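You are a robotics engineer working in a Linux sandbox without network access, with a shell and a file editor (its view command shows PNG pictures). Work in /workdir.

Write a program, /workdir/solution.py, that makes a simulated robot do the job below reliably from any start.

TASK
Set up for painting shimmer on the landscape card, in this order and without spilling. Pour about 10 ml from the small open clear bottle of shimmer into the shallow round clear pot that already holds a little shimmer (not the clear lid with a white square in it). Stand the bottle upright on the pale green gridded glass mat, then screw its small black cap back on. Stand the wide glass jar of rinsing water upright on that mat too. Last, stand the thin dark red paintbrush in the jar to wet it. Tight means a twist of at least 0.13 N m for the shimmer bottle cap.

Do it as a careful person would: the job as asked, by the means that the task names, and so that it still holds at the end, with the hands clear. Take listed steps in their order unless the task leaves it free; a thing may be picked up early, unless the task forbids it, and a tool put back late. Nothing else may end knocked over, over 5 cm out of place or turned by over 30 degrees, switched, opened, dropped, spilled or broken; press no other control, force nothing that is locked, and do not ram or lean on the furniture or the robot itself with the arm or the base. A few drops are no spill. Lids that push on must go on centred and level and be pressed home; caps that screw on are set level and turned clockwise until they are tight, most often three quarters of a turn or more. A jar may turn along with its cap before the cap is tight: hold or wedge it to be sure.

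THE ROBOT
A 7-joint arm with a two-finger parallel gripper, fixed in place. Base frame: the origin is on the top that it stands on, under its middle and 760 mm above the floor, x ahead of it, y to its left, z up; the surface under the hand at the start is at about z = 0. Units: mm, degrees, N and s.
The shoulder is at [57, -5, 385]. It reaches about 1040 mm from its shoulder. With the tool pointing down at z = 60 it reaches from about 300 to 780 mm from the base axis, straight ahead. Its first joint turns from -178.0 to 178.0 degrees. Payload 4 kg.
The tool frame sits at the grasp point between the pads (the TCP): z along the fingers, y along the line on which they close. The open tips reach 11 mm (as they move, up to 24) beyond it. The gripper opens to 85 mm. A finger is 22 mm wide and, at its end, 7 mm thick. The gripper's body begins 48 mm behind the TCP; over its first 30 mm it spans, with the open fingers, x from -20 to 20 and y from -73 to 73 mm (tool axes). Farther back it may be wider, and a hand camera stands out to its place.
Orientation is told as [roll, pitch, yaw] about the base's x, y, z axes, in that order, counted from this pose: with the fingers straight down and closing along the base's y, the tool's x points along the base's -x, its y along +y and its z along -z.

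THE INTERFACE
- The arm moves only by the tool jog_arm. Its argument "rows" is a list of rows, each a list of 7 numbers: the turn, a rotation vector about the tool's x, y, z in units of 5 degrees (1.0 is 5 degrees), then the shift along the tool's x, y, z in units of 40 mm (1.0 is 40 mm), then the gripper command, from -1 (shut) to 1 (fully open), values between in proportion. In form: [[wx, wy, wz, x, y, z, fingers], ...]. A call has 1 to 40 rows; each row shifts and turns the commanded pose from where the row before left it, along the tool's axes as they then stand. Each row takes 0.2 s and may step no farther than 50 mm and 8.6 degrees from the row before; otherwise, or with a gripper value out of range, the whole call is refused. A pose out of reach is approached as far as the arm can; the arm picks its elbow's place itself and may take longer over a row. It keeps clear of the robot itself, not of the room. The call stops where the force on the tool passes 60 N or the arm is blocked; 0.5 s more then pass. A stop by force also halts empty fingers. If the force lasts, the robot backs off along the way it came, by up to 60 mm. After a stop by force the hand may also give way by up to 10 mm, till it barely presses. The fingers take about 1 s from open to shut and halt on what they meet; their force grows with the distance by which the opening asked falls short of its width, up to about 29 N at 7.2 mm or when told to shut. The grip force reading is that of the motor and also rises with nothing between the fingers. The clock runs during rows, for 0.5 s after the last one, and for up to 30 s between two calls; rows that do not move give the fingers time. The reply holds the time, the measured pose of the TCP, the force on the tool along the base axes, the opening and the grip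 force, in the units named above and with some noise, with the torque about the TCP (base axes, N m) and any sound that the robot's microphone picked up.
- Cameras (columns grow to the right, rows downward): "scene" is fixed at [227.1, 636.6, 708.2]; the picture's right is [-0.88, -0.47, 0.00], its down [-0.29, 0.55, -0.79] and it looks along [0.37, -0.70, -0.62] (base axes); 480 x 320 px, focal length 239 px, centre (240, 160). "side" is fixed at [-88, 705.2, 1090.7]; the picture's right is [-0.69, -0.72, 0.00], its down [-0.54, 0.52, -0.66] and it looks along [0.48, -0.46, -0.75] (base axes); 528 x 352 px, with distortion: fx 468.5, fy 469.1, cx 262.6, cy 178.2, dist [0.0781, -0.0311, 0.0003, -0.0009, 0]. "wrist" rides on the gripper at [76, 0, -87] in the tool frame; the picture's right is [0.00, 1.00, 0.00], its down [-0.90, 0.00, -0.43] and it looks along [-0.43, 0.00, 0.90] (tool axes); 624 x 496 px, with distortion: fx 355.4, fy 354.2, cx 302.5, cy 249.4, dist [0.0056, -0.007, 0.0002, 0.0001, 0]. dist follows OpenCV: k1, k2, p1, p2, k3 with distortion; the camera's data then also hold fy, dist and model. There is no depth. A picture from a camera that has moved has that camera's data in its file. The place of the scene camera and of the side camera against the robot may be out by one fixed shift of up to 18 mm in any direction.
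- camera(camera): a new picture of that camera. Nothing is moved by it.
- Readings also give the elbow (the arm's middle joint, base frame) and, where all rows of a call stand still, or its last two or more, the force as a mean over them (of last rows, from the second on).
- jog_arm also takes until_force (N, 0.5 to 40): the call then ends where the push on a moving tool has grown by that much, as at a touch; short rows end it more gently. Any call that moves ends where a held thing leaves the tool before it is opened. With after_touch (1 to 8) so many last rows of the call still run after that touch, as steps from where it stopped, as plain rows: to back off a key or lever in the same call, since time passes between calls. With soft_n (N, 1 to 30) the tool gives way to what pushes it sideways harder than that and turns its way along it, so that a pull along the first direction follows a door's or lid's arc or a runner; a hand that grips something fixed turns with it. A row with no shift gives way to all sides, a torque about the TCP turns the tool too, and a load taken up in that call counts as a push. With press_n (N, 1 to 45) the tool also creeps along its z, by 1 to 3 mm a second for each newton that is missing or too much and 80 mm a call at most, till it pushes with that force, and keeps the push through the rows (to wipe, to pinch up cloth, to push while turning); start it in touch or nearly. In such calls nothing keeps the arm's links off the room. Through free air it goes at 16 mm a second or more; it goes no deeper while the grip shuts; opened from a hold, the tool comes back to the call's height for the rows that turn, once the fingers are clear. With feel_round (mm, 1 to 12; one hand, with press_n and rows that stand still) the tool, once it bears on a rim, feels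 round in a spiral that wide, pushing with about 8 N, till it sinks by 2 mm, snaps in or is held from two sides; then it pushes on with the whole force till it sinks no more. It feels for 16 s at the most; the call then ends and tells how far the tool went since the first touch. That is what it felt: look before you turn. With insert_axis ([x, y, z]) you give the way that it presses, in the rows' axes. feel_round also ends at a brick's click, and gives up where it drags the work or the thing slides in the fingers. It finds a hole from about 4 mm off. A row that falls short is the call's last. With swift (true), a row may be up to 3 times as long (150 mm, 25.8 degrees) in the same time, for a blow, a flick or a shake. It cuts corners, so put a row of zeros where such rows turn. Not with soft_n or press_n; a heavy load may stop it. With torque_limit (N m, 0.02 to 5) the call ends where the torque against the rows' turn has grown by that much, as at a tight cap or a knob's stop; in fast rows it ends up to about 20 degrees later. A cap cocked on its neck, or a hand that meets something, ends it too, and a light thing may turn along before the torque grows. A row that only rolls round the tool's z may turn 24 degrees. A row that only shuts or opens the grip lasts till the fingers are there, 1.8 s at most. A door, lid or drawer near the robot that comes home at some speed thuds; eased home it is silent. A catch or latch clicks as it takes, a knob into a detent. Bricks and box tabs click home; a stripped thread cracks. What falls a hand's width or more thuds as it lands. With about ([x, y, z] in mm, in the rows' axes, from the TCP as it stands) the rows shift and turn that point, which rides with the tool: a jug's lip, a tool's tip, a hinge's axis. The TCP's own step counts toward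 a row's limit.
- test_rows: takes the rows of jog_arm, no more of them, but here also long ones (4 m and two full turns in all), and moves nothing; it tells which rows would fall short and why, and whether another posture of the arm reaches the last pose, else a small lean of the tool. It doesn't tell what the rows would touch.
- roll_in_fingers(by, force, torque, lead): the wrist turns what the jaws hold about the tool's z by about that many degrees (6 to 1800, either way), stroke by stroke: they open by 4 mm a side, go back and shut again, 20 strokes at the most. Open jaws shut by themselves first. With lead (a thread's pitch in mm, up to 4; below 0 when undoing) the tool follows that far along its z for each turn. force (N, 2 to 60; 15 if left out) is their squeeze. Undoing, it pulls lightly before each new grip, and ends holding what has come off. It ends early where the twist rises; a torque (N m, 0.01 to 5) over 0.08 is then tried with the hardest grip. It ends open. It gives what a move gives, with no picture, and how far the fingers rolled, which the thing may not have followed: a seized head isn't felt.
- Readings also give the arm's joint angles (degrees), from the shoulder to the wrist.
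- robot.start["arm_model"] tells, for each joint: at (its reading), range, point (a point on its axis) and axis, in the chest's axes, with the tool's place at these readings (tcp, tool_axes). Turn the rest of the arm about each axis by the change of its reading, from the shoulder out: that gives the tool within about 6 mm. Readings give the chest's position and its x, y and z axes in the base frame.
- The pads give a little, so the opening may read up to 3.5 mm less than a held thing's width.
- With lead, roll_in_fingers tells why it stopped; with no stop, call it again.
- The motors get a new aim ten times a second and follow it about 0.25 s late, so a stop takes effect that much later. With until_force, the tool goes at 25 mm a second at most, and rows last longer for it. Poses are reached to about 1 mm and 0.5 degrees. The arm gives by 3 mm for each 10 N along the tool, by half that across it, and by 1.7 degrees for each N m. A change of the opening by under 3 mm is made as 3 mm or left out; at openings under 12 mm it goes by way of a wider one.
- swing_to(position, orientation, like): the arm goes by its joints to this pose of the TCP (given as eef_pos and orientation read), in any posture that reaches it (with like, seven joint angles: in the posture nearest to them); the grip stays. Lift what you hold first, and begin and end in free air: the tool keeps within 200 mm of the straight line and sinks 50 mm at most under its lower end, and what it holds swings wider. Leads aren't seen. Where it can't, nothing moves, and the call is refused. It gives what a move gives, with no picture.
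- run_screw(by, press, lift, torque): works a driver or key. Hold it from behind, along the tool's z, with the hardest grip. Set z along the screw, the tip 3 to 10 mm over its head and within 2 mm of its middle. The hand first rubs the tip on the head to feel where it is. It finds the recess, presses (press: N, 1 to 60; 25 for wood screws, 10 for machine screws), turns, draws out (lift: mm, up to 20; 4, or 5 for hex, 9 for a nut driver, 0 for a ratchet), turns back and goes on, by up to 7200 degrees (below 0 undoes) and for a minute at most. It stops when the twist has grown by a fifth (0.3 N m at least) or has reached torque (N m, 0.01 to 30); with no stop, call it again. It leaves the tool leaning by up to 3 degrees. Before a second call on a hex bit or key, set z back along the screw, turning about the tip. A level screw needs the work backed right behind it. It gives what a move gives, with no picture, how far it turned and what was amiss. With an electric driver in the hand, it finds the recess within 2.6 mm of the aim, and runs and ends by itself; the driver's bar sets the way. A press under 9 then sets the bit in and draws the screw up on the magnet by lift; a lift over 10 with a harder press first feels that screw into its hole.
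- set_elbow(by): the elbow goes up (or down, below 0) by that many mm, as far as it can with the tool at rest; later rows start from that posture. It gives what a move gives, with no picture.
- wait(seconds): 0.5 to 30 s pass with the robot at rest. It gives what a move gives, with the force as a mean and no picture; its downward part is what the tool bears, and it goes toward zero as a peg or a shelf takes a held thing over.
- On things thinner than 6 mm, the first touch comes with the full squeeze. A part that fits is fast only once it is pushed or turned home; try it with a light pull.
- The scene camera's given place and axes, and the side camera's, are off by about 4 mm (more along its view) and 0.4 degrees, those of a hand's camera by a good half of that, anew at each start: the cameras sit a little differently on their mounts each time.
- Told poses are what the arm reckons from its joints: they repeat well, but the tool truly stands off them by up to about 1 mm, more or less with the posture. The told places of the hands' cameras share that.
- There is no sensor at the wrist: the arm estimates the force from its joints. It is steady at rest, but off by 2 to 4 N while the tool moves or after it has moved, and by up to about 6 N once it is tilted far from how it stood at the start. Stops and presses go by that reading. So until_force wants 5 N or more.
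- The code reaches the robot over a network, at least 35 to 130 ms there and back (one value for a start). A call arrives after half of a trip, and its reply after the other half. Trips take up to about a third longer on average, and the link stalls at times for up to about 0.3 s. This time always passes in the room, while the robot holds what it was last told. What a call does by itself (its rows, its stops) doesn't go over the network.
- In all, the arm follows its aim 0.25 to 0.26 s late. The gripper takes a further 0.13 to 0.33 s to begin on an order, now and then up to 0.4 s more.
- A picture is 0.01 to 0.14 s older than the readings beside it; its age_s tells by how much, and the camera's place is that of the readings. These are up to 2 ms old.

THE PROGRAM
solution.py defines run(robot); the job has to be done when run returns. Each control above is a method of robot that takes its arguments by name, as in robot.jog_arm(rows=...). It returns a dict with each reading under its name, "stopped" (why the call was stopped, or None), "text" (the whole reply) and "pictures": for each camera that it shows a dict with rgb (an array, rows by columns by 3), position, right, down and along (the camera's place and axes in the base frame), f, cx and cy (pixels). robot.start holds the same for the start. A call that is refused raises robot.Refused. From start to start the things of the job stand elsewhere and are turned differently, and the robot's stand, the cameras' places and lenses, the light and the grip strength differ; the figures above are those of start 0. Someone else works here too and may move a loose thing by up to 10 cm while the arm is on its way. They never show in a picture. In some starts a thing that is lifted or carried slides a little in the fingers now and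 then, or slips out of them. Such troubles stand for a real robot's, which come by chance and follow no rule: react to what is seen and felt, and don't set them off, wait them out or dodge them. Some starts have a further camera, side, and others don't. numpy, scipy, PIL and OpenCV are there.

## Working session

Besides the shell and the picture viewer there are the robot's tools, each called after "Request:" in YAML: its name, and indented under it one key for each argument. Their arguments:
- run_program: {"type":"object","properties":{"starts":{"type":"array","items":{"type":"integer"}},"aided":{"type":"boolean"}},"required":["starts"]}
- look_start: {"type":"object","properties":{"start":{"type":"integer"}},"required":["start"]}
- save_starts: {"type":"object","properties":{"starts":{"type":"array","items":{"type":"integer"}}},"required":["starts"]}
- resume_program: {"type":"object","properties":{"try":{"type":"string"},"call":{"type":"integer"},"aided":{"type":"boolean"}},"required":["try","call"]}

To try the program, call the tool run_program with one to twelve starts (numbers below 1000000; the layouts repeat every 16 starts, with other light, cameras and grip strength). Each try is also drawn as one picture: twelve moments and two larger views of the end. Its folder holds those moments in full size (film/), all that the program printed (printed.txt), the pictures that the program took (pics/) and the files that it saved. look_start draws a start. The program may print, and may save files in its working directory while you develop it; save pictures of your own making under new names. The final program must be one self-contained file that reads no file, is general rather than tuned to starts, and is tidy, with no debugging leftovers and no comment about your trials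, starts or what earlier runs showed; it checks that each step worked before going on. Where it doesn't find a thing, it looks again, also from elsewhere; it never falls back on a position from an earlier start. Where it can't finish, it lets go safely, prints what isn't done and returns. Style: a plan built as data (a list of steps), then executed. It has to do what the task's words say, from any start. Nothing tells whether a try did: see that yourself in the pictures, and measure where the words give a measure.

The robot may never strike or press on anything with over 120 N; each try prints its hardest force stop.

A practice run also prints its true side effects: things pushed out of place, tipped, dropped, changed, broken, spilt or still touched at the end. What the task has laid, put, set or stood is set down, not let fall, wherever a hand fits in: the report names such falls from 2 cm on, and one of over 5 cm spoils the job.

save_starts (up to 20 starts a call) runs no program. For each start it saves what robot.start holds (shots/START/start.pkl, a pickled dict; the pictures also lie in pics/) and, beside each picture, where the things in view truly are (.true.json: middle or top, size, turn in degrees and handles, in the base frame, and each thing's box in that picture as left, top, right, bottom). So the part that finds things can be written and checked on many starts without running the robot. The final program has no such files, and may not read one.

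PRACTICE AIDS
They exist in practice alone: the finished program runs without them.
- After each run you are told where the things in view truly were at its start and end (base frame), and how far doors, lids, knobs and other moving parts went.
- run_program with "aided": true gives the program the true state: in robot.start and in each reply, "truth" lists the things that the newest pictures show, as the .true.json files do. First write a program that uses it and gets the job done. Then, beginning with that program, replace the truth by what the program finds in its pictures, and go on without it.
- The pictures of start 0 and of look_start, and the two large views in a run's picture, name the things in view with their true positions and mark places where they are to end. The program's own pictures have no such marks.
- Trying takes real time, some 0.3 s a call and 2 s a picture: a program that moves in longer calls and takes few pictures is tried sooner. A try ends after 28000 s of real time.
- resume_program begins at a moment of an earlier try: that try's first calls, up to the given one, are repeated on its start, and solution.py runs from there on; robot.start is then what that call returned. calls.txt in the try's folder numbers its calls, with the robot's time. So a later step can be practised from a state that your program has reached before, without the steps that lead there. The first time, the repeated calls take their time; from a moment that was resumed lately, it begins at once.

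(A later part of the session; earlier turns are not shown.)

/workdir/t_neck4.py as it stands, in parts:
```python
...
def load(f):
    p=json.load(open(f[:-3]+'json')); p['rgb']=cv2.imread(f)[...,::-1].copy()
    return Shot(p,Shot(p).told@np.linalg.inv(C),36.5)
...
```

Request:
run_program:
  starts: [500000,500017,500034,500051,500068,500085,500102,500119,500136,500153,500170,500187]

```text
start 500000: the program ran to its end; ended at 531 s after 308 calls; force stops 0; side effects: none; picture: runs/067_start500000/film.png
truly, at the start (base frame, mm): shimmer bottle middle [727.0, 102.0, 37.0], turned 4.0 degrees; clear shimmer pot middle [464.0, 205.0, 15.0], turned 30.0 degrees; glass craft mat middle [370.0, 111.0, 3.0], turned -45.0 degrees; rinsing jar middle [632.0, 445.0, 37.0], turned -133.0 degrees; fine red paintbrush middle [279.0, 144.0, 7.0], turned 4.0 degrees; landscape card middle [415.0, 78.0, 7.0], turned -91.0 degrees; white mixing cup middle [559.0, 255.0, 20.0], turned -45.0 degrees; clear pot lid middle [649.0, 37.0, 5.0], turned -179.0 degrees; small glaze swatch middle [650.0, 34.0, 3.0], turned -17.0 degrees; cloud stencil pack middle [527.0, -72.0, 4.0], turned -36.0 degrees; red rubber stamp strip middle [545.0, -83.0, 2.0], turned -54.0 degrees; with love foam sticker middle [647.0, 336.0, 1.0], turned -42.0 degrees; small bead dish middle [739.0, 272.0, 12.0], turned -45.0 degrees; get well foam sticker middle [668.0, 357.0, 1.0], turned -42.0 degrees; sticker backing sheet middle [668.0, 357.0, 0.0], turned -42.0 degrees; bead jar lid middle [810.0, 216.0, 44.0], turned -45.0 degrees
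truly, at the end (base frame, mm): shimmer bottle middle [537.0, 135.0, 42.0], turned -34.0 degrees; clear shimmer pot middle [464.0, 205.0, 15.0], turned 30.0 degrees; glass craft mat middle [370.0, 111.0, 3.0], turned -45.0 degrees; rinsing jar middle [379.0, 264.0, 42.0], turned -95.0 degrees; fine red paintbrush middle [397.0, 246.0, 78.0], turned 130.0 degrees; shimmer bottle cap middle [537.0, 135.0, 75.0], turned -171.0 degrees; landscape card middle [415.0, 78.0, 7.0], turned -91.0 degrees; ochre pastel lid middle [229.0, 338.0, 12.0], turned 41.0 degrees; ochre pastel pan middle [229.0, 338.0, 7.0], turned 41.0 degrees; white mixing cup middle [559.0, 255.0, 20.0], turned -45.0 degrees; peach pastel lid middle [289.0, 406.0, 12.0], turned 58.0 degrees; peach pastel pan middle [289.0, 406.0, 7.0], turned 58.0 degrees; blue paintbrush middle [356.0, 455.0, 9.0], turned -45.0 degrees; empty cellophane sleeve middle [101.0, 312.0, 1.0], its own corners [[31.0, 278.0, 0.0], [104.0, 234.0, 1.0], [171.0, 346.0, 2.0], [98.0, 389.0, 2.0]], 100% lying open; white brush tray middle [371.0, 470.0, 7.0], turned -45.0 degrees; cloud stencil pack middle [527.0, -72.0, 4.0], turned -36.0 degrees
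Done: look over the desk.
9.3 ml have left the bottle.
Done: pour about 10 ml of shimmer into the pot.
Done: stand the bottle on the mat.
Done: set the cap on the bottle.
Done: screw the cap tight.
Setback: the rinsing jar is not to be seen in its place.
Done: stand the jar on the mat.
Done: stand the brush in the jar.

start 500017: the program ran to its end; ended at 595 s after 375 calls; force stops 0; side effects: none; picture: runs/067_start500017/film.png
truly, at the start (base frame, mm): shimmer bottle middle [549.0, 626.0, 37.0], turned -102.0 degrees; clear shimmer pot middle [468.0, 452.0, 15.0], turned 110.0 degrees; glass craft mat middle [333.0, 390.0, 3.0], turned 0.0 degrees; rinsing jar middle [285.0, 735.0, 37.0], turned 109.0 degrees; fine red paintbrush middle [211.0, 419.0, 7.0], turned 65.0 degrees; shimmer bottle cap middle [450.0, 130.0, 7.0], turned 0.0 degrees; cloud stencil pack middle [574.0, 372.0, 4.0], turned 9.0 degrees; red rubber stamp strip middle [594.0, 377.0, 2.0], turned -9.0 degrees; landscape card middle [388.0, 398.0, 7.0], turned -46.0 degrees
truly, at the end (base frame, mm): shimmer bottle middle [351.0, 519.0, 42.0], turned 167.0 degrees; clear shimmer pot middle [468.0, 452.0, 15.0], turned 110.0 degrees; glass craft mat middle [333.0, 390.0, 3.0], turned 0.0 degrees; rinsing jar middle [311.0, 318.0, 42.0], turned 19.0 degrees; fine red paintbrush middle [321.0, 295.0, 78.0], turned 112.0 degrees; shimmer bottle cap middle [351.0, 519.0, 75.0], turned 56.0 degrees; ochre pastel lid middle [73.0, 451.0, 12.0], turned 86.0 degrees; landscape card middle [388.0, 398.0, 7.0], turned -46.0 degrees; ochre pastel pan middle [73.0, 451.0, 7.0], turned 86.0 degrees; empty cellophane sleeve middle [1.0, 342.0, 1.0], its own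 corners [[-24.0, 269.0, 0.0], [58.0, 289.0, 1.0], [26.0, 415.0, 2.0], [-56.0, 395.0, 2.0]], 100% lying open; peach pastel lid middle [67.0, 542.0, 12.0], turned 103.0 degrees; peach pastel pan middle [67.0, 542.0, 7.0], turned 103.0 degrees; blue paintbrush middle [80.0, 623.0, 9.0], turned 0.0 degrees; white mixing cup middle [365.0, 625.0, 20.0], turned 0.0 degrees; white brush tray middle [80.0, 645.0, 7.0], turned 0.0 degrees; cloud stencil pack middle [574.0, 372.0, 4.0], turned 9.0 degrees
Done: look over the desk.
10.1 ml have left the bottle.
Done: pour about 10 ml of shimmer into the pot.
Done: stand the bottle on the mat.
Done: set the cap on the bottle.
Done: screw the cap tight.
Done: stand the jar on the mat.
Setback: the red paintbrush is not firmly in the fingers.
Done: stand the brush in the jar.

start 500034: the program ran to its end; ended at 589 s after 357 calls; force stops 0; side effects: none; picture: runs/067_start500034/film.png
truly, at the start (base frame, mm): shimmer bottle middle [594.0, 583.0, 37.0], turned 79.0 degrees; clear shimmer pot middle [299.0, 437.0, 15.0], turned 49.0 degrees; glass craft mat middle [383.0, 290.0, 3.0], turned 0.0 degrees; rinsing jar middle [307.0, 658.0, 37.0], turned 72.0 degrees; fine red paintbrush middle [318.0, 165.0, 7.0], turned 170.0 degrees; landscape card middle [438.0, 298.0, 7.0], turned -46.0 degrees; ochre pastel lid middle [123.0, 351.0, 12.0], turned 86.0 degrees; ochre pastel pan middle [123.0, 351.0, 7.0], turned 86.0 degrees; white mixing cup middle [415.0, 525.0, 20.0], turned 0.0 degrees; peach pastel lid middle [117.0, 442.0, 12.0], turned 103.0 degrees; peach pastel pan middle [117.0, 442.0, 7.0], turned 103.0 degrees; cloud stencil pack middle [624.0, 272.0, 4.0], turned 9.0 degrees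; empty cellophane sleeve middle [51.0, 242.0, 1.0], its own corners [[26.0, 169.0, 0.0], [108.0, 189.0, 1.0], [76.0, 315.0, 2.0], [-6.0, 295.0, 2.0]], 100% lying open; blue paintbrush middle [130.0, 523.0, 9.0], turned 0.0 degrees; shimmer bottle cap middle [500.0, 30.0, 7.0], turned 0.0 degrees; red rubber stamp strip middle [644.0, 277.0, 2.0], turned -9.0 degrees
truly, at the end (base frame, mm): shimmer bottle middle [306.0, 348.0, 42.0], turned 21.0 degrees; clear shimmer pot middle [299.0, 437.0, 15.0], turned 49.0 degrees; glass craft mat middle [383.0, 290.0, 3.0], turned 0.0 degrees; rinsing jar middle [495.0, 407.0, 42.0], turned 72.0 degrees; fine red paintbrush middle [519.0, 415.0, 78.0], turned -165.0 degrees; shimmer bottle cap middle [306.0, 348.0, 75.0], turned 133.0 degrees; landscape card middle [438.0, 298.0, 7.0], turned -46.0 degrees; cloud stencil pack middle [624.0, 272.0, 4.0], turned 9.0 degrees; white mixing cup middle [415.0, 525.0, 20.0], turned 0.0 degrees; red rubber stamp strip middle [644.0, 277.0, 2.0], turned -9.0 degrees; clear pot lid middle [633.0, 435.0, 5.0], turned -134.0 degrees; small glaze swatch middle [636.0, 434.0, 3.0], turned 28.0 degrees; ochre pastel lid middle [123.0, 351.0, 12.0], turned 86.0 degrees; with love foam sticker middle [420.0, 645.0, 1.0], turned 3.0 degrees; ochre pastel pan middle [123.0, 351.0, 7.0], turned 86.0 degrees; small bead dish middle [530.0, 665.0, 12.0], turned 0.0 degrees
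Done: look over the desk.
9.0 ml have left the bottle.
Done: pour about 10 ml of shimmer into the pot.
Done: stand the bottle on the mat.
Done: set the cap on the bottle.
Done: screw the cap tight.
Done: stand the jar on the mat.
Setback: the red paintbrush is not firmly in the fingers.
Done: stand the brush in the jar.

start 500051: the program ran to its end; ended at 615 s after 411 calls; force stops 0; side effects: none; picture: runs/067_start500051/film.png
truly, at the start (base frame, mm): shimmer bottle middle [489.0, 568.0, 37.0], turned 20.0 degrees; clear shimmer pot middle [508.0, 458.0, 15.0], turned 103.0 degrees; glass craft mat middle [383.0, 340.0, 3.0], turned 0.0 degrees; rinsing jar middle [306.0, 740.0, 37.0], turned 71.0 degrees; fine red paintbrush middle [292.0, 410.0, 7.0], turned -85.0 degrees; landscape card middle [438.0, 348.0, 7.0], turned -46.0 degrees; ochre pastel lid middle [123.0, 401.0, 12.0], turned 86.0 degrees; ochre pastel pan middle [123.0, 401.0, 7.0], turned 86.0 degrees; shimmer bottle cap middle [500.0, 80.0, 7.0], turned 0.0 degrees; empty cellophane sleeve middle [51.0, 292.0, 1.0], its own corners [[26.0, 219.0, 0.0], [108.0, 239.0, 1.0], [76.0, 365.0, 2.0], [-6.0, 345.0, 2.0]], 100% lying open; peach pastel lid middle [117.0, 492.0, 12.0], turned 103.0 degrees; peach pastel pan middle [117.0, 492.0, 7.0], turned 103.0 degrees; white mixing cup middle [415.0, 575.0, 20.0], turned 0.0 degrees; cloud stencil pack middle [624.0, 322.0, 4.0], turned 9.0 degrees; red rubber stamp strip middle [644.0, 327.0, 2.0], turned -9.0 degrees
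truly, at the end (base frame, mm): shimmer bottle middle [420.0, 466.0, 42.0], turned 170.0 degrees; clear shimmer pot middle [508.0, 458.0, 15.0], turned 103.0 degrees; glass craft mat middle [383.0, 340.0, 3.0], turned 0.0 degrees; rinsing jar middle [392.0, 235.0, 42.0], turned 159.0 degrees; fine red paintbrush middle [369.0, 245.0, 78.0], turned -22.0 degrees; landscape card middle [438.0, 348.0, 7.0], turned -46.0 degrees; cloud stencil pack middle [624.0, 322.0, 4.0], turned 9.0 degrees; red rubber stamp strip middle [644.0, 327.0, 2.0], turned -9.0 degrees; shimmer bottle cap middle [420.0, 466.0, 75.0], turned -125.0 degrees; clear pot lid middle [633.0, 485.0, 5.0], turned -134.0 degrees; small glaze swatch middle [636.0, 484.0, 3.0], turned 28.0 degrees; navy card middle [820.0, 240.0, 0.0], turned 86.0 degrees
Done: look over the desk.
Setback: the bottle has slid in the fingers.
Setback: the bottle has slid in the fingers.
9.6 ml have left the bottle.
Done: pour about 10 ml of shimmer into the pot.
Done: stand the bottle on the mat.
Done: set the cap on the bottle.
Done: screw the cap tight.
Setback: the arm did not get through (stopped in row 6: the held thing left the tool; the commanded pose is now the measured one).
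Done: stand the jar on the mat.
Done: stand the brush in the jar.

start 500068: the program ran to its end; ended at 568 s after 361 calls; force stops 0; side effects: none; picture: runs/067_start500068/film.png
truly, at the start (base frame, mm): shimmer bottle middle [578.0, 170.0, 37.0], turned 7.0 degrees; clear shimmer pot middle [379.0, 509.0, 15.0], turned -153.0 degrees; glass craft mat middle [290.0, 467.0, 3.0], turned -90.0 degrees; rinsing jar middle [574.0, 527.0, 37.0], turned -142.0 degrees; fine red paintbrush middle [317.0, 598.0, 7.0], turned 176.0 degrees; bead jar lid middle [675.0, 230.0, 44.0], turned -90.0 degrees; purple heat tool plug middle [738.0, 65.0, 110.0], turned -90.0 degrees; small glaze swatch middle [434.0, 214.0, 3.0], turned -62.0 degrees; clear pot lid middle [435.0, 217.0, 5.0], turned 136.0 degrees; bead jar middle [675.0, 230.0, 23.0], turned -90.0 degrees; small bead dish middle [665.0, 320.0, 12.0], turned -90.0 degrees; clamp lamp plug middle [738.0, -50.0, 110.0], turned -90.0 degrees; white mixing cup middle [525.0, 435.0, 20.0], turned -90.0 degrees; cloud stencil pack middle [272.0, 226.0, 4.0], turned -81.0 degrees; red rubber stamp strip middle [277.0, 206.0, 2.0], turned -99.0 degrees; with love foam sticker middle [645.0, 430.0, 1.0], turned -87.0 degrees
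truly, at the end (base frame, mm): shimmer bottle middle [425.0, 436.0, 42.0], turned -47.0 degrees; clear shimmer pot middle [379.0, 509.0, 15.0], turned -153.0 degrees; glass craft mat middle [290.0, 467.0, 3.0], turned -90.0 degrees; rinsing jar middle [221.0, 493.0, 42.0], turned -141.0 degrees; fine red paintbrush middle [246.0, 487.0, 78.0], turned 162.0 degrees; shimmer bottle cap middle [425.0, 436.0, 75.0], turned 146.0 degrees; landscape card middle [298.0, 412.0, 7.0], turned -136.0 degrees; cloud stencil pack middle [272.0, 226.0, 4.0], turned -81.0 degrees; red rubber stamp strip middle [277.0, 206.0, 2.0], turned -99.0 degrees; white mixing cup middle [525.0, 435.0, 20.0], turned -90.0 degrees; clear pot lid middle [435.0, 217.0, 5.0], turned 136.0 degrees; small glaze swatch middle [434.0, 214.0, 3.0], turned -62.0 degrees; ochre pastel lid middle [351.0, 727.0, 12.0], turned -4.0 degrees; ochre pastel pan middle [351.0, 727.0, 7.0], turned -4.0 degrees; peach pastel lid middle [442.0, 733.0, 12.0], turned 13.0 degrees; peach pastel pan middle [442.0, 733.0, 7.0], turned 13.0 degrees
Done: look over the desk.
9.1 ml have left the bottle.
Done: pour about 10 ml of shimmer into the pot.
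Done: stand the bottle on the mat.
Done: set the cap on the bottle.
Done: screw the cap tight.
Done: stand the jar on the mat.
Done: stand the brush in the jar.

start 500085: the program ran to its end; ended at 492 s after 295 calls; force stops 0; side effects: none; picture: runs/067_start500085/film.png
truly, at the start (base frame, mm): shimmer bottle middle [619.0, 683.0, 37.0], turned -116.0 degrees; clear shimmer pot middle [190.0, 441.0, 15.0], turned -158.0 degrees; glass craft mat middle [283.0, 390.0, 3.0], turned 0.0 degrees; rinsing jar middle [209.0, 777.0, 37.0], turned -61.0 degrees; fine red paintbrush middle [235.0, 261.0, 7.0], turned -147.0 degrees; landscape card middle [338.0, 398.0, 7.0], turned -46.0 degrees; white mixing cup middle [315.0, 625.0, 20.0], turned 0.0 degrees; cloud stencil pack middle [524.0, 372.0, 4.0], turned 9.0 degrees; ochre pastel lid middle [23.0, 451.0, 12.0], turned 86.0 degrees; shimmer bottle cap middle [400.0, 130.0, 7.0], turned 0.0 degrees; ochre pastel pan middle [23.0, 451.0, 7.0], turned 86.0 degrees; red rubber stamp strip middle [544.0, 377.0, 2.0], turned -9.0 degrees
truly, at the end (base frame, mm): shimmer bottle middle [302.0, 521.0, 42.0], turned 129.0 degrees; clear shimmer pot middle [190.0, 441.0, 15.0], turned -158.0 degrees; glass craft mat middle [283.0, 390.0, 3.0], turned 0.0 degrees; rinsing jar middle [149.0, 522.0, 42.0], turned -21.0 degrees; fine red paintbrush middle [124.0, 527.0, 78.0], turned -9.0 degrees; shimmer bottle cap middle [302.0, 521.0, 75.0], turned -170.0 degrees; ochre pastel lid middle [23.0, 451.0, 12.0], turned 86.0 degrees; ochre pastel pan middle [23.0, 451.0, 7.0], turned 86.0 degrees; peach pastel lid middle [17.0, 542.0, 12.0], turned 103.0 degrees; peach pastel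 pan middle [17.0, 542.0, 7.0], turned 103.0 degrees; landscape card middle [338.0, 398.0, 7.0], turned -46.0 degrees; empty cellophane sleeve middle [-49.0, 342.0, 1.0], its own corners [[-74.0, 269.0, 0.0], [8.0, 289.0, 1.0], [-24.0, 415.0, 2.0], [-106.0, 395.0, 2.0]], 100% lying open; blue paintbrush middle [30.0, 623.0, 9.0], turned 0.0 degrees; white brush tray middle [30.0, 645.0, 7.0], turned 0.0 degrees; white mixing cup middle [315.0, 625.0, 20.0], turned 0.0 degrees; yellow paintbrush middle [30.0, 660.0, 8.0], turned 0.0 degrees
Done: look over the desk.
9.4 ml have left the bottle.
Done: pour about 10 ml of shimmer into the pot.
Done: stand the bottle on the mat.
Done: set the cap on the bottle.
Done: screw the cap tight.
Done: stand the jar on the mat.
Setback: the red paintbrush is not firmly in the fingers.
Done: stand the brush in the jar.

start 500102: the program ran to its end; ended at 419 s after 266 calls; force stops 0; side effects: none; picture: runs/067_start500102/film.png
truly, at the start (base frame, mm): shimmer bottle middle [501.0, 650.0, 37.0], turned -39.0 degrees; clear shimmer pot middle [125.0, 370.0, 15.0], turned 118.0 degrees; glass craft mat middle [233.0, 340.0, 3.0], turned 0.0 degrees; rinsing jar middle [151.0, 718.0, 37.0], turned 82.0 degrees; fine red paintbrush middle [277.0, 243.0, 7.0], turned -22.0 degrees; ochre pastel lid middle [-27.0, 401.0, 12.0], turned 86.0 degrees; peach pastel lid middle [-33.0, 492.0, 12.0], turned 103.0 degrees; sealed leaf stamp pack middle [10.0, 758.0, 390.0], turned 0.0 degrees; ochre pastel pan middle [-27.0, 401.0, 7.0], turned 86.0 degrees; peach pastel pan middle [-33.0, 492.0, 7.0], turned 103.0 degrees; blue paintbrush middle [-20.0, 573.0, 9.0], turned 0.0 degrees; white mixing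 cup middle [265.0, 575.0, 20.0], turned 0.0 degrees; white brush tray middle [-20.0, 595.0, 7.0], turned 0.0 degrees; yellow paintbrush middle [-20.0, 610.0, 8.0], turned 0.0 degrees; landscape card middle [288.0, 348.0, 7.0], turned -46.0 degrees; brush pot middle [40.0, 715.0, 48.0], turned 0.0 degrees
truly, at the end (base frame, mm): shimmer bottle middle [195.0, 427.0, 42.0], turned -54.0 degrees; clear shimmer pot middle [125.0, 370.0, 15.0], turned 118.0 degrees; glass craft mat middle [233.0, 340.0, 3.0], turned 0.0 degrees; rinsing jar middle [99.0, 471.0, 42.0], turned 122.0 degrees; fine red paintbrush middle [74.0, 474.0, 78.0], turned -4.0 degrees; shimmer bottle cap middle [195.0, 427.0, 75.0], turned -126.0 degrees; ochre pastel lid middle [-27.0, 401.0, 12.0], turned 86.0 degrees; ochre pastel pan middle [-27.0, 401.0, 7.0], turned 86.0 degrees; peach pastel lid middle [-33.0, 492.0, 12.0], turned 103.0 degrees; peach pastel pan middle [-33.0, 492.0, 7.0], turned 103.0 degrees; empty cellophane sleeve middle [-99.0, 292.0, 1.0], its own corners [[-124.0, 219.0, 0.0], [-42.0, 239.0, 1.0], [-74.0, 365.0, 2.0], [-156.0, 345.0, 2.0]], 100% lying open; blue paintbrush middle [-20.0, 573.0, 9.0], turned 0.0 degrees; white brush tray middle [-20.0, 595.0, 7.0], turned 0.0 degrees; yellow paintbrush middle [-20.0, 610.0, 8.0], turned 0.0 degrees; landscape card middle [288.0, 348.0, 7.0], turned -46.0 degrees; white mixing cup middle [265.0, 575.0, 20.0], turned 0.0 degrees
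Done: look over the desk.
8.8 ml have left the bottle.
Done: pour about 10 ml of shimmer into the pot.
Done: stand the bottle on the mat.
Done: set the cap on the bottle.
Done: screw the cap tight.
Done: stand the jar on the mat.
Done: stand the brush in the jar.

start 500119: the program ran to its end; ended at 685 s after 484 calls; force stops 0; side effects: none; picture: runs/067_start500119/film.png
truly, at the start (base frame, mm): shimmer bottle middle [298.0, 684.0, 37.0], turned 168.0 degrees; clear shimmer pot middle [520.0, 266.0, 15.0], turned -47.0 degrees; glass craft mat middle [383.0, 390.0, 3.0], turned 0.0 degrees; rinsing jar middle [293.0, 769.0, 37.0], turned -80.0 degrees; fine red paintbrush middle [310.0, 337.0, 7.0], turned -83.0 degrees; ochre pastel lid middle [123.0, 451.0, 12.0], turned 86.0 degrees; ochre pastel pan middle [123.0, 451.0, 7.0], turned 86.0 degrees; landscape card middle [438.0, 398.0, 7.0], turned -46.0 degrees; peach pastel lid middle [117.0, 542.0, 12.0], turned 103.0 degrees; peach pastel pan middle [117.0, 542.0, 7.0], turned 103.0 degrees; empty cellophane sleeve middle [51.0, 342.0, 1.0], its own corners [[26.0, 269.0, 0.0], [108.0, 289.0, 1.0], [76.0, 415.0, 2.0], [-6.0, 395.0, 2.0]], 100% lying open; white mixing cup middle [415.0, 625.0, 20.0], turned 0.0 degrees; blue paintbrush middle [130.0, 623.0, 9.0], turned 0.0 degrees; sealed leaf stamp pack middle [160.0, 808.0, 390.0], turned 0.0 degrees
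truly, at the end (base frame, mm): shimmer bottle middle [437.0, 265.0, 42.0], turned -54.0 degrees; clear shimmer pot middle [520.0, 266.0, 15.0], turned -47.0 degrees; glass craft mat middle [383.0, 390.0, 3.0], turned 0.0 degrees; rinsing jar middle [292.0, 506.0, 42.0], turned -41.0 degrees; fine red paintbrush middle [277.0, 527.0, 78.0], turned -54.0 degrees; ochre pastel lid middle [123.0, 451.0, 12.0], turned 86.0 degrees; shimmer bottle cap middle [437.0, 265.0, 75.0], turned -171.0 degrees; ochre pastel pan middle [123.0, 451.0, 7.0], turned 86.0 degrees; landscape card middle [438.0, 398.0, 7.0], turned -46.0 degrees; peach pastel lid middle [117.0, 542.0, 12.0], turned 103.0 degrees; peach pastel pan middle [117.0, 542.0, 7.0], turned 103.0 degrees; empty cellophane sleeve middle [51.0, 342.0, 1.0], its own corners [[26.0, 269.0, 0.0], [108.0, 289.0, 1.0], [76.0, 415.0, 2.0], [-6.0, 395.0, 2.0]], 100% lying open; white mixing cup middle [415.0, 625.0, 20.0], turned 0.0 degrees; blue paintbrush middle [130.0, 623.0, 9.0], turned 0.0 degrees; white brush tray middle [130.0, 645.0, 7.0], turned 0.0 degrees; yellow paintbrush middle [130.0, 660.0, 8.0], turned 0.0 degrees
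Done: look over the desk.
Setback: the shimmer bottle is not firmly in the fingers.
Setback: the shimmer bottle is not firmly in the fingers.
10.7 ml have left the bottle.
Done: pour about 10 ml of shimmer into the pot.
Done: stand the bottle on the mat.
Done: set the cap on the bottle.
Done: screw the cap tight.
Done: stand the jar on the mat.
Done: stand the brush in the jar.

start 500136: the program ran to its end; ended at 621 s after 348 calls; force stops 0; side effects: none; picture: runs/067_start500136/film.png
truly, at the start (base frame, mm): shimmer bottle middle [520.0, 579.0, 37.0], turned 93.0 degrees; clear shimmer pot middle [193.0, 440.0, 15.0], turned -108.0 degrees; glass craft mat middle [283.0, 290.0, 3.0], turned 0.0 degrees; rinsing jar middle [223.0, 561.0, 37.0], turned 84.0 degrees; fine red paintbrush middle [252.0, 176.0, 7.0], turned -143.0 degrees; white mixing cup middle [315.0, 525.0, 20.0], turned 0.0 degrees; landscape card middle [338.0, 298.0, 7.0], turned -46.0 degrees; sealed leaf stamp pack middle [60.0, 708.0, 390.0], turned 0.0 degrees; ochre pastel lid middle [23.0, 351.0, 12.0], turned 86.0 degrees; peach pastel lid middle [17.0, 442.0, 12.0], turned 103.0 degrees; with love foam sticker middle [320.0, 645.0, 1.0], turned 3.0 degrees; clear pot lid middle [533.0, 435.0, 5.0], turned -134.0 degrees; small glaze swatch middle [536.0, 434.0, 3.0], turned 28.0 degrees; ochre pastel pan middle [23.0, 351.0, 7.0], turned 86.0 degrees; peach pastel pan middle [17.0, 442.0, 7.0], turned 103.0 degrees; cloud stencil pack middle [524.0, 272.0, 4.0], turned 9.0 degrees
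truly, at the end (base frame, mm): shimmer bottle middle [247.0, 373.0, 42.0], turned 15.0 degrees; clear shimmer pot middle [193.0, 440.0, 15.0], turned -108.0 degrees; glass craft mat middle [283.0, 290.0, 3.0], turned 0.0 degrees; rinsing jar middle [395.0, 408.0, 42.0], turned 84.0 degrees; fine red paintbrush middle [417.0, 421.0, 78.0], turned -159.0 degrees; shimmer bottle cap middle [247.0, 373.0, 75.0], turned 109.0 degrees; landscape card middle [338.0, 298.0, 7.0], turned -46.0 degrees; cloud stencil pack middle [524.0, 272.0, 4.0], turned 9.0 degrees; red rubber stamp strip middle [544.0, 277.0, 2.0], turned -9.0 degrees; clear pot lid middle [533.0, 435.0, 5.0], turned -134.0 degrees; small glaze swatch middle [536.0, 434.0, 3.0], turned 28.0 degrees; white mixing cup middle [315.0, 525.0, 20.0], turned 0.0 degrees; with love foam sticker middle [320.0, 645.0, 1.0], turned 3.0 degrees; ochre pastel lid middle [23.0, 351.0, 12.0], turned 86.0 degrees; small bead dish middle [430.0, 665.0, 12.0], turned 0.0 degrees; ochre pastel pan middle [23.0, 351.0, 7.0], turned 86.0 degrees
Done: look over the desk.
Setback: the shimmer bottle is not to be seen in its place.
11.8 ml have left the bottle.
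Done: pour about 10 ml of shimmer into the pot.
Done: stand the bottle on the mat.
Done: set the cap on the bottle.
Done: screw the cap tight.
Done: stand the jar on the mat.
Done: stand the brush in the jar.

start 500153: the program ran to its end; ended at 537 s after 343 calls; force stops 0; side effects: none; picture: runs/067_start500153/film.png
truly, at the start (base frame, mm): shimmer bottle middle [342.0, 511.0, 37.0], turned 94.0 degrees; clear shimmer pot middle [520.0, 210.0, 15.0], turned -48.0 degrees; glass craft mat middle [383.0, 290.0, 3.0], turned 0.0 degrees; rinsing jar middle [337.0, 646.0, 37.0], turned 95.0 degrees; fine red paintbrush middle [295.0, 243.0, 7.0], turned 47.0 degrees; sealed leaf stamp pack middle [160.0, 708.0, 390.0], turned 0.0 degrees; peach pastel lid middle [117.0, 442.0, 12.0], turned 103.0 degrees; ochre pastel lid middle [123.0, 351.0, 12.0], turned 86.0 degrees; peach pastel pan middle [117.0, 442.0, 7.0], turned 103.0 degrees; ochre pastel pan middle [123.0, 351.0, 7.0], turned 86.0 degrees; blue paintbrush middle [130.0, 523.0, 9.0], turned 0.0 degrees; white mixing cup middle [415.0, 525.0, 20.0], turned 0.0 degrees; white brush tray middle [130.0, 545.0, 7.0], turned 0.0 degrees; yellow paintbrush middle [130.0, 560.0, 8.0], turned 0.0 degrees; landscape card middle [438.0, 298.0, 7.0], turned -46.0 degrees; brush pot middle [190.0, 665.0, 48.0], turned 0.0 degrees
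truly, at the end (base frame, mm): shimmer bottle middle [432.0, 175.0, 42.0], turned -163.0 degrees; clear shimmer pot middle [520.0, 210.0, 15.0], turned -47.0 degrees; glass craft mat middle [383.0, 290.0, 3.0], turned 0.0 degrees; rinsing jar middle [338.0, 407.0, 42.0], turned 132.0 degrees; fine red paintbrush middle [317.0, 422.0, 78.0], turned -35.0 degrees; shimmer bottle cap middle [432.0, 175.0, 75.0], turned -168.0 degrees; landscape card middle [438.0, 298.0, 7.0], turned -46.0 degrees; ochre pastel lid middle [123.0, 351.0, 12.0], turned 86.0 degrees; ochre pastel pan middle [123.0, 351.0, 7.0], turned 86.0 degrees; peach pastel lid middle [117.0, 442.0, 12.0], turned 103.0 degrees; peach pastel pan middle [117.0, 442.0, 7.0], turned 103.0 degrees; white mixing cup middle [415.0, 525.0, 20.0], turned 0.0 degrees; empty cellophane sleeve middle [51.0, 242.0, 1.0], its own corners [[26.0, 169.0, 0.0], [108.0, 189.0, 1.0], [76.0, 315.0, 2.0], [-6.0, 295.0, 2.0]], 100% lying open; blue paintbrush middle [130.0, 523.0, 9.0], turned 0.0 degrees; white brush tray middle [130.0, 545.0, 7.0], turned 0.0 degrees; yellow paintbrush middle [130.0, 560.0, 8.0], turned 0.0 degrees
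Done: look over the desk.
9.5 ml have left the bottle.
Done: pour about 10 ml of shimmer into the pot.
Done: stand the bottle on the mat.
Done: set the cap on the bottle.
Done: screw the cap tight.
Done: stand the jar on the mat.
Done: stand the brush in the jar.

start 500170: the program ran to its end; ended at 586 s after 368 calls; force stops 0; side effects: none; picture: runs/067_start500170/film.png
truly, at the start (base frame, mm): shimmer bottle middle [678.0, 511.0, 37.0], turned 167.0 degrees; clear shimmer pot middle [432.0, 184.0, 15.0], turned 109.0 degrees; glass craft mat middle [333.0, 290.0, 3.0], turned 0.0 degrees; rinsing jar middle [270.0, 643.0, 37.0], turned -34.0 degrees; fine red paintbrush middle [290.0, 159.0, 7.0], turned 18.0 degrees; white mixing cup middle [365.0, 525.0, 20.0], turned 0.0 degrees; landscape card middle [388.0, 298.0, 7.0], turned -46.0 degrees; clear pot lid middle [583.0, 435.0, 5.0], turned -134.0 degrees; small glaze swatch middle [586.0, 434.0, 3.0], turned 28.0 degrees; cloud stencil pack middle [574.0, 272.0, 4.0], turned 9.0 degrees; with love foam sticker middle [370.0, 645.0, 1.0], turned 3.0 degrees; sealed leaf stamp pack middle [110.0, 708.0, 390.0], turned 0.0 degrees; red rubber stamp strip middle [594.0, 277.0, 2.0], turned -9.0 degrees; get well foam sticker middle [370.0, 675.0, 1.0], turned 3.0 degrees; sticker backing sheet middle [370.0, 675.0, 0.0], turned 3.0 degrees; small bead dish middle [480.0, 665.0, 12.0], turned 0.0 degrees
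truly, at the end (base frame, mm): shimmer bottle middle [471.0, 354.0, 42.0], turned -90.0 degrees; clear shimmer pot middle [432.0, 184.0, 15.0], turned 109.0 degrees; glass craft mat middle [333.0, 290.0, 3.0], turned 0.0 degrees; rinsing jar middle [218.0, 407.0, 42.0], turned 58.0 degrees; fine red paintbrush middle [194.0, 415.0, 78.0], turned -20.0 degrees; ochre pastel lid middle [73.0, 351.0, 12.0], turned 86.0 degrees; ochre pastel pan middle [73.0, 351.0, 7.0], turned 86.0 degrees; peach pastel lid middle [67.0, 442.0, 12.0], turned 103.0 degrees; peach pastel pan middle [67.0, 442.0, 7.0], turned 103.0 degrees; blue paintbrush middle [80.0, 523.0, 9.0], turned 0.0 degrees; white brush tray middle [80.0, 545.0, 7.0], turned 0.0 degrees; empty cellophane sleeve middle [1.0, 242.0, 1.0], its own corners [[-24.0, 169.0, 0.0], [58.0, 189.0, 1.0], [26.0, 315.0, 2.0], [-56.0, 295.0, 2.0]], 100% lying open; yellow paintbrush middle [80.0, 560.0, 8.0], turned 0.0 degrees; blank card middle [-125.0, 390.0, 0.0], turned 88.0 degrees; sealed leaf stamp pack middle [110.0, 708.0, 390.0], turned 0.0 degrees; brush pot middle [140.0, 665.0, 48.0], turned 0.0 degrees
truly, parts that move: heat tool switch slides from 0 (shut) to 12 (open) mm: 0 at the start, 0 to 0 on the way, 0 at the end
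Done: look over the desk.
Setback: the shimmer bottle is not firmly in the fingers.
Setback: the bottle has slid in the fingers.
8.8 ml have left the bottle.
Done: pour about 10 ml of shimmer into the pot.
Done: stand the bottle on the mat.
Done: set the cap on the bottle.
Done: screw the cap tight.
Done: stand the jar on the mat.
Done: stand the brush in the jar.

start 500187: the program ran to its end; ended at 522 s after 337 calls; force stops 0; side effects: none; picture: runs/067_start500187/film.png
truly, at the start (base frame, mm): shimmer bottle middle [475.0, 560.0, 37.0], turned 8.0 degrees; clear shimmer pot middle [143.0, 409.0, 15.0], turned 157.0 degrees; glass craft mat middle [283.0, 290.0, 3.0], turned 0.0 degrees; rinsing jar middle [214.0, 607.0, 37.0], turned -158.0 degrees; fine red paintbrush middle [226.0, 191.0, 7.0], turned 148.0 degrees; cloud stencil pack middle [524.0, 272.0, 4.0], turned 9.0 degrees; red rubber stamp strip middle [544.0, 277.0, 2.0], turned -9.0 degrees; landscape card middle [338.0, 298.0, 7.0], turned -46.0 degrees; small glaze swatch middle [536.0, 434.0, 3.0], turned 28.0 degrees; clear pot lid middle [533.0, 435.0, 5.0], turned -134.0 degrees; navy card middle [720.0, 190.0, 0.0], turned 86.0 degrees; shimmer bottle cap middle [400.0, 30.0, 7.0], turned 0.0 degrees; white mixing cup middle [315.0, 525.0, 20.0], turned 0.0 degrees
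truly, at the end (base frame, mm): shimmer bottle middle [220.0, 371.0, 42.0], turned -29.0 degrees; clear shimmer pot middle [143.0, 409.0, 15.0], turned 157.0 degrees; glass craft mat middle [283.0, 290.0, 3.0], turned 0.0 degrees; rinsing jar middle [394.0, 408.0, 42.0], turned -158.0 degrees; fine red paintbrush middle [417.0, 417.0, 78.0], turned -160.0 degrees; shimmer bottle cap middle [220.0, 371.0, 75.0], turned 108.0 degrees; landscape card middle [338.0, 298.0, 7.0], turned -46.0 degrees; cloud stencil pack middle [524.0, 272.0, 4.0], turned 9.0 degrees; red rubber stamp strip middle [544.0, 277.0, 2.0], turned -9.0 degrees; clear pot lid middle [533.0, 435.0, 5.0], turned -134.0 degrees; white mixing cup middle [315.0, 525.0, 20.0], turned 0.0 degrees; small glaze swatch middle [536.0, 434.0, 3.0], turned 28.0 degrees; with love foam sticker middle [320.0, 645.0, 1.0], turned 3.0 degrees; ochre pastel lid middle [23.0, 351.0, 12.0], turned 86.0 degrees; ochre pastel pan middle [23.0, 351.0, 7.0], turned 86.0 degrees; small bead dish middle [430.0, 665.0, 12.0], turned 0.0 degrees
Done: look over the desk.
9.9 ml have left the bottle.
Done: pour about 10 ml of shimmer into the pot.
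Done: stand the bottle on the mat.
Done: set the cap on the bottle.
Done: screw the cap tight.
Done: stand the jar on the mat.
Done: stand the brush in the jar.
```

```bash
cd /workdir && cmp solution.py tmp/final.py && echo same && cp solution.py old/final_067.py && rm -rf old/src_067 && cp -r src old/src_067 && ls runs/067_start500170 runs/067_start500170/film | head -40
```

```text
same
runs/067_start500170:
calls.txt
film
film.png
pics
printed.txt
solution.py

runs/067_start500170/film:
00_0s.png
01_27s.png
02_68s.png
03_87s.png
04_114s.png
05_150s.png
06_189s.png
07_237s.png
08_319s.png
09_382s.png
10_480s.png
11_586s.png
```

View /workdir/runs/067_start500170/film.png

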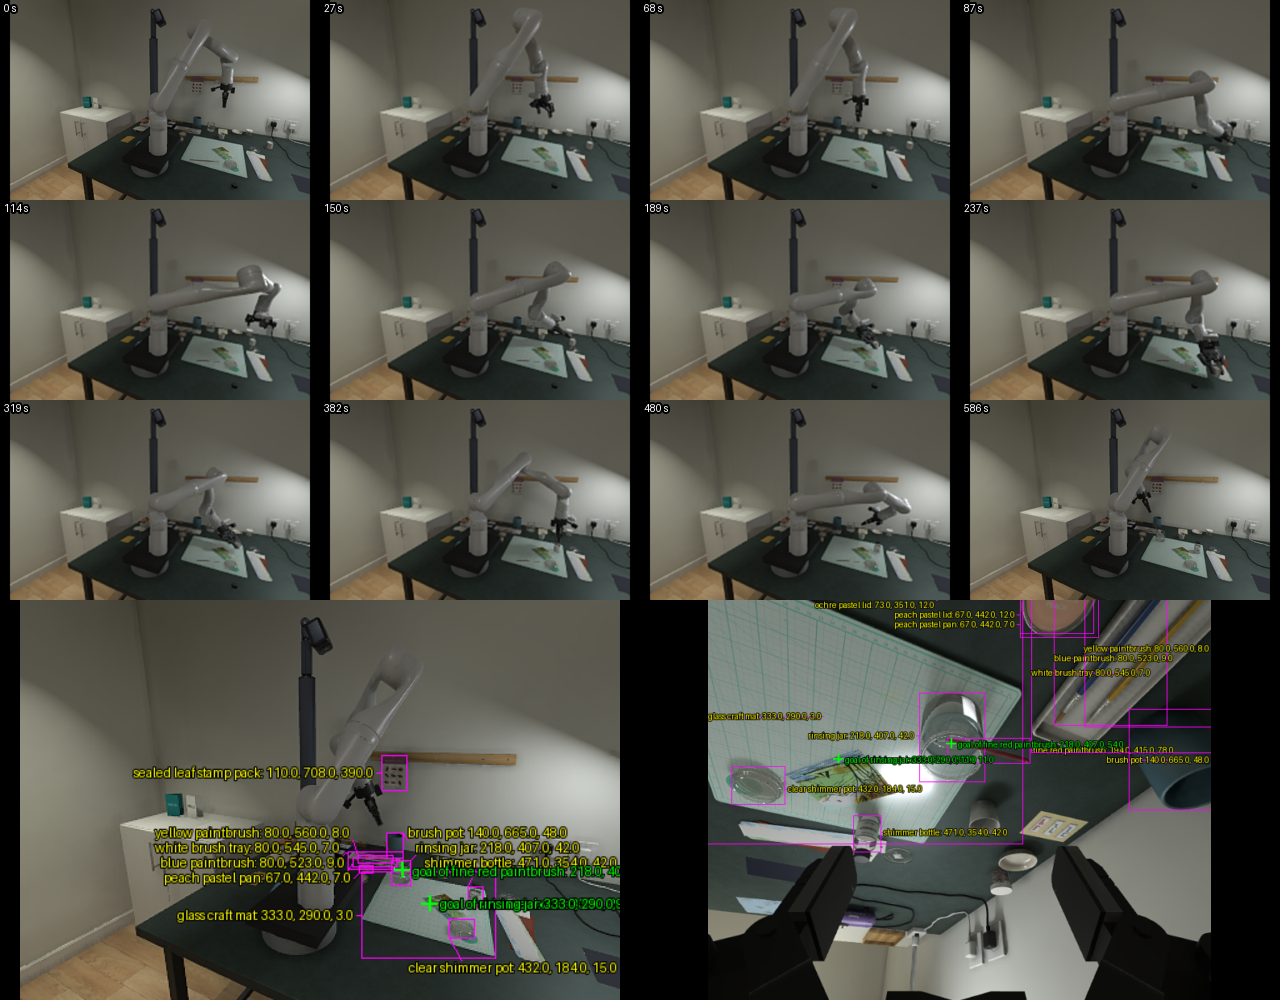

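View /workdir/runs/067_start500051/film.png

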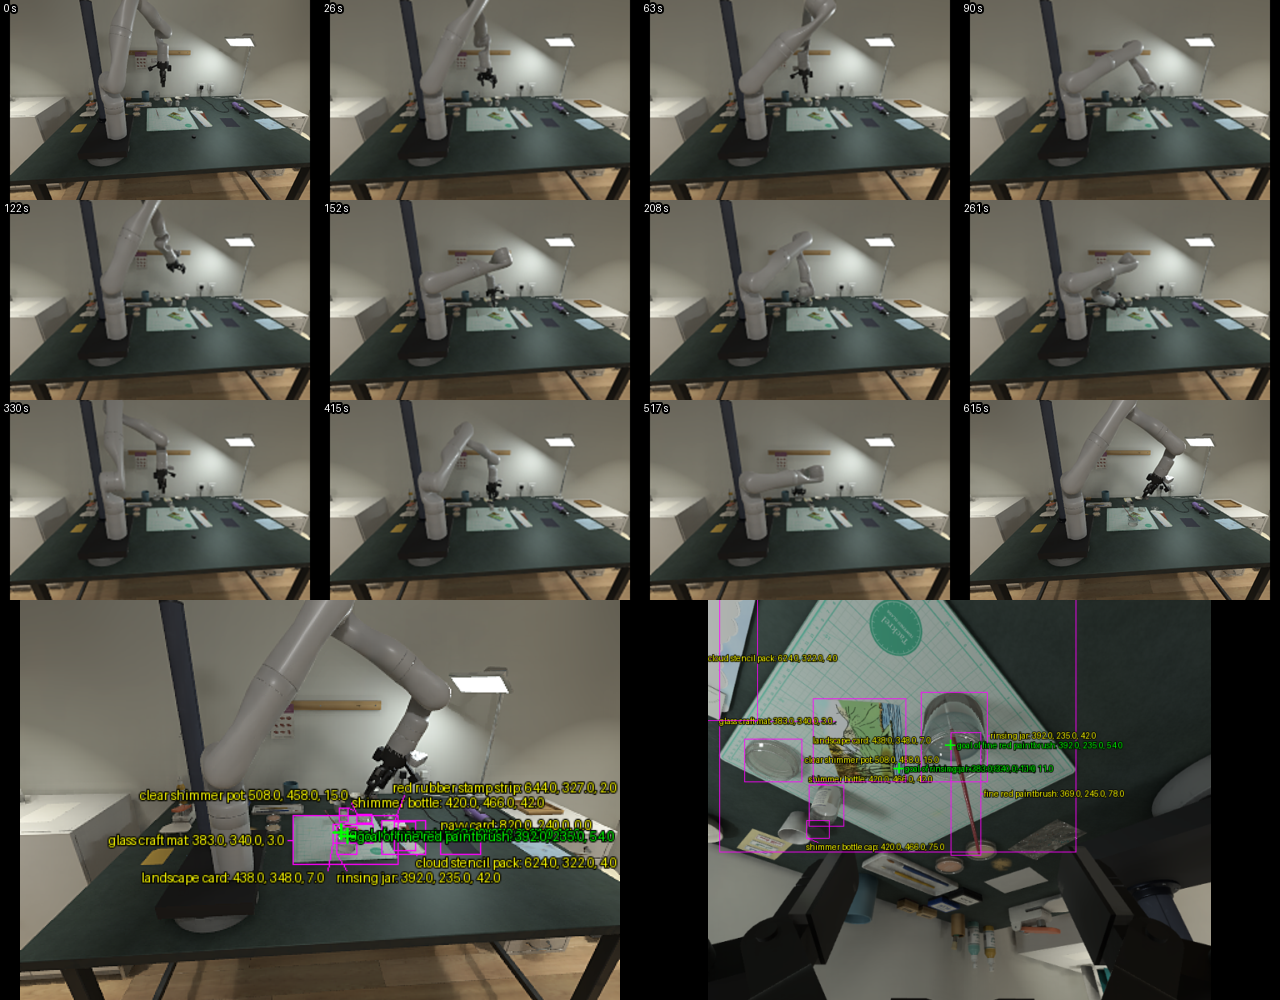

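```bash
cd /workdir && python - <<'E'
import glob,json,numpy as np,cv2
d='runs/067_start500170/pics/'
fs=sorted(glob.glob(d+'*wrist.png'))
print(len(fs), fs[-1], list(json.load(open(fs[-1][:-4]+'.json')).keys()))
P=np.array([471,354,45.])
tiles=[]
for f in fs[-26:]:
    j=json.load(open(f[:-4]+'.json'))
    v=P-np.array(j['position']); z=v@np.array(j['along'])
    if z<50: continue
    u=j['cx']+j['f']*(v@np.array(j['right']))/z; w=j['cy']+j['f']*(v@np.array(j['down']))/z
    im=cv2.imread(f); r=j['f']*65/z
    if not(0<u<624 and 0<w<496): continue
    M=np.array([[150/r,0,150-u*150/r],[0,150/r,150-w*150/r]])
    t=cv2.warpAffine(im,M,(300,300),flags=cv2.INTER_CUBIC)
    cv2.putText(t,f.split('/')[-1][:4],(4,16),0,0.6,(0,255,255),2)
    tiles.append(t)
tiles=tiles[-12:]
while len(tiles)%4: tiles.append(np.zeros((300,300,3),np.uint8))
cv2.imwrite('tmp/cap170.png',np.vstack([np.hstack(tiles[i:i+4]) for i in range(0,len(tiles),4)]))
E
```

```text
107 runs/067_start500170/pics/409_wrist.png ['position', 'right', 'down', 'along', 'f', 'cx', 'cy', 'fy', 'dist', 'model', 'age_s']
```

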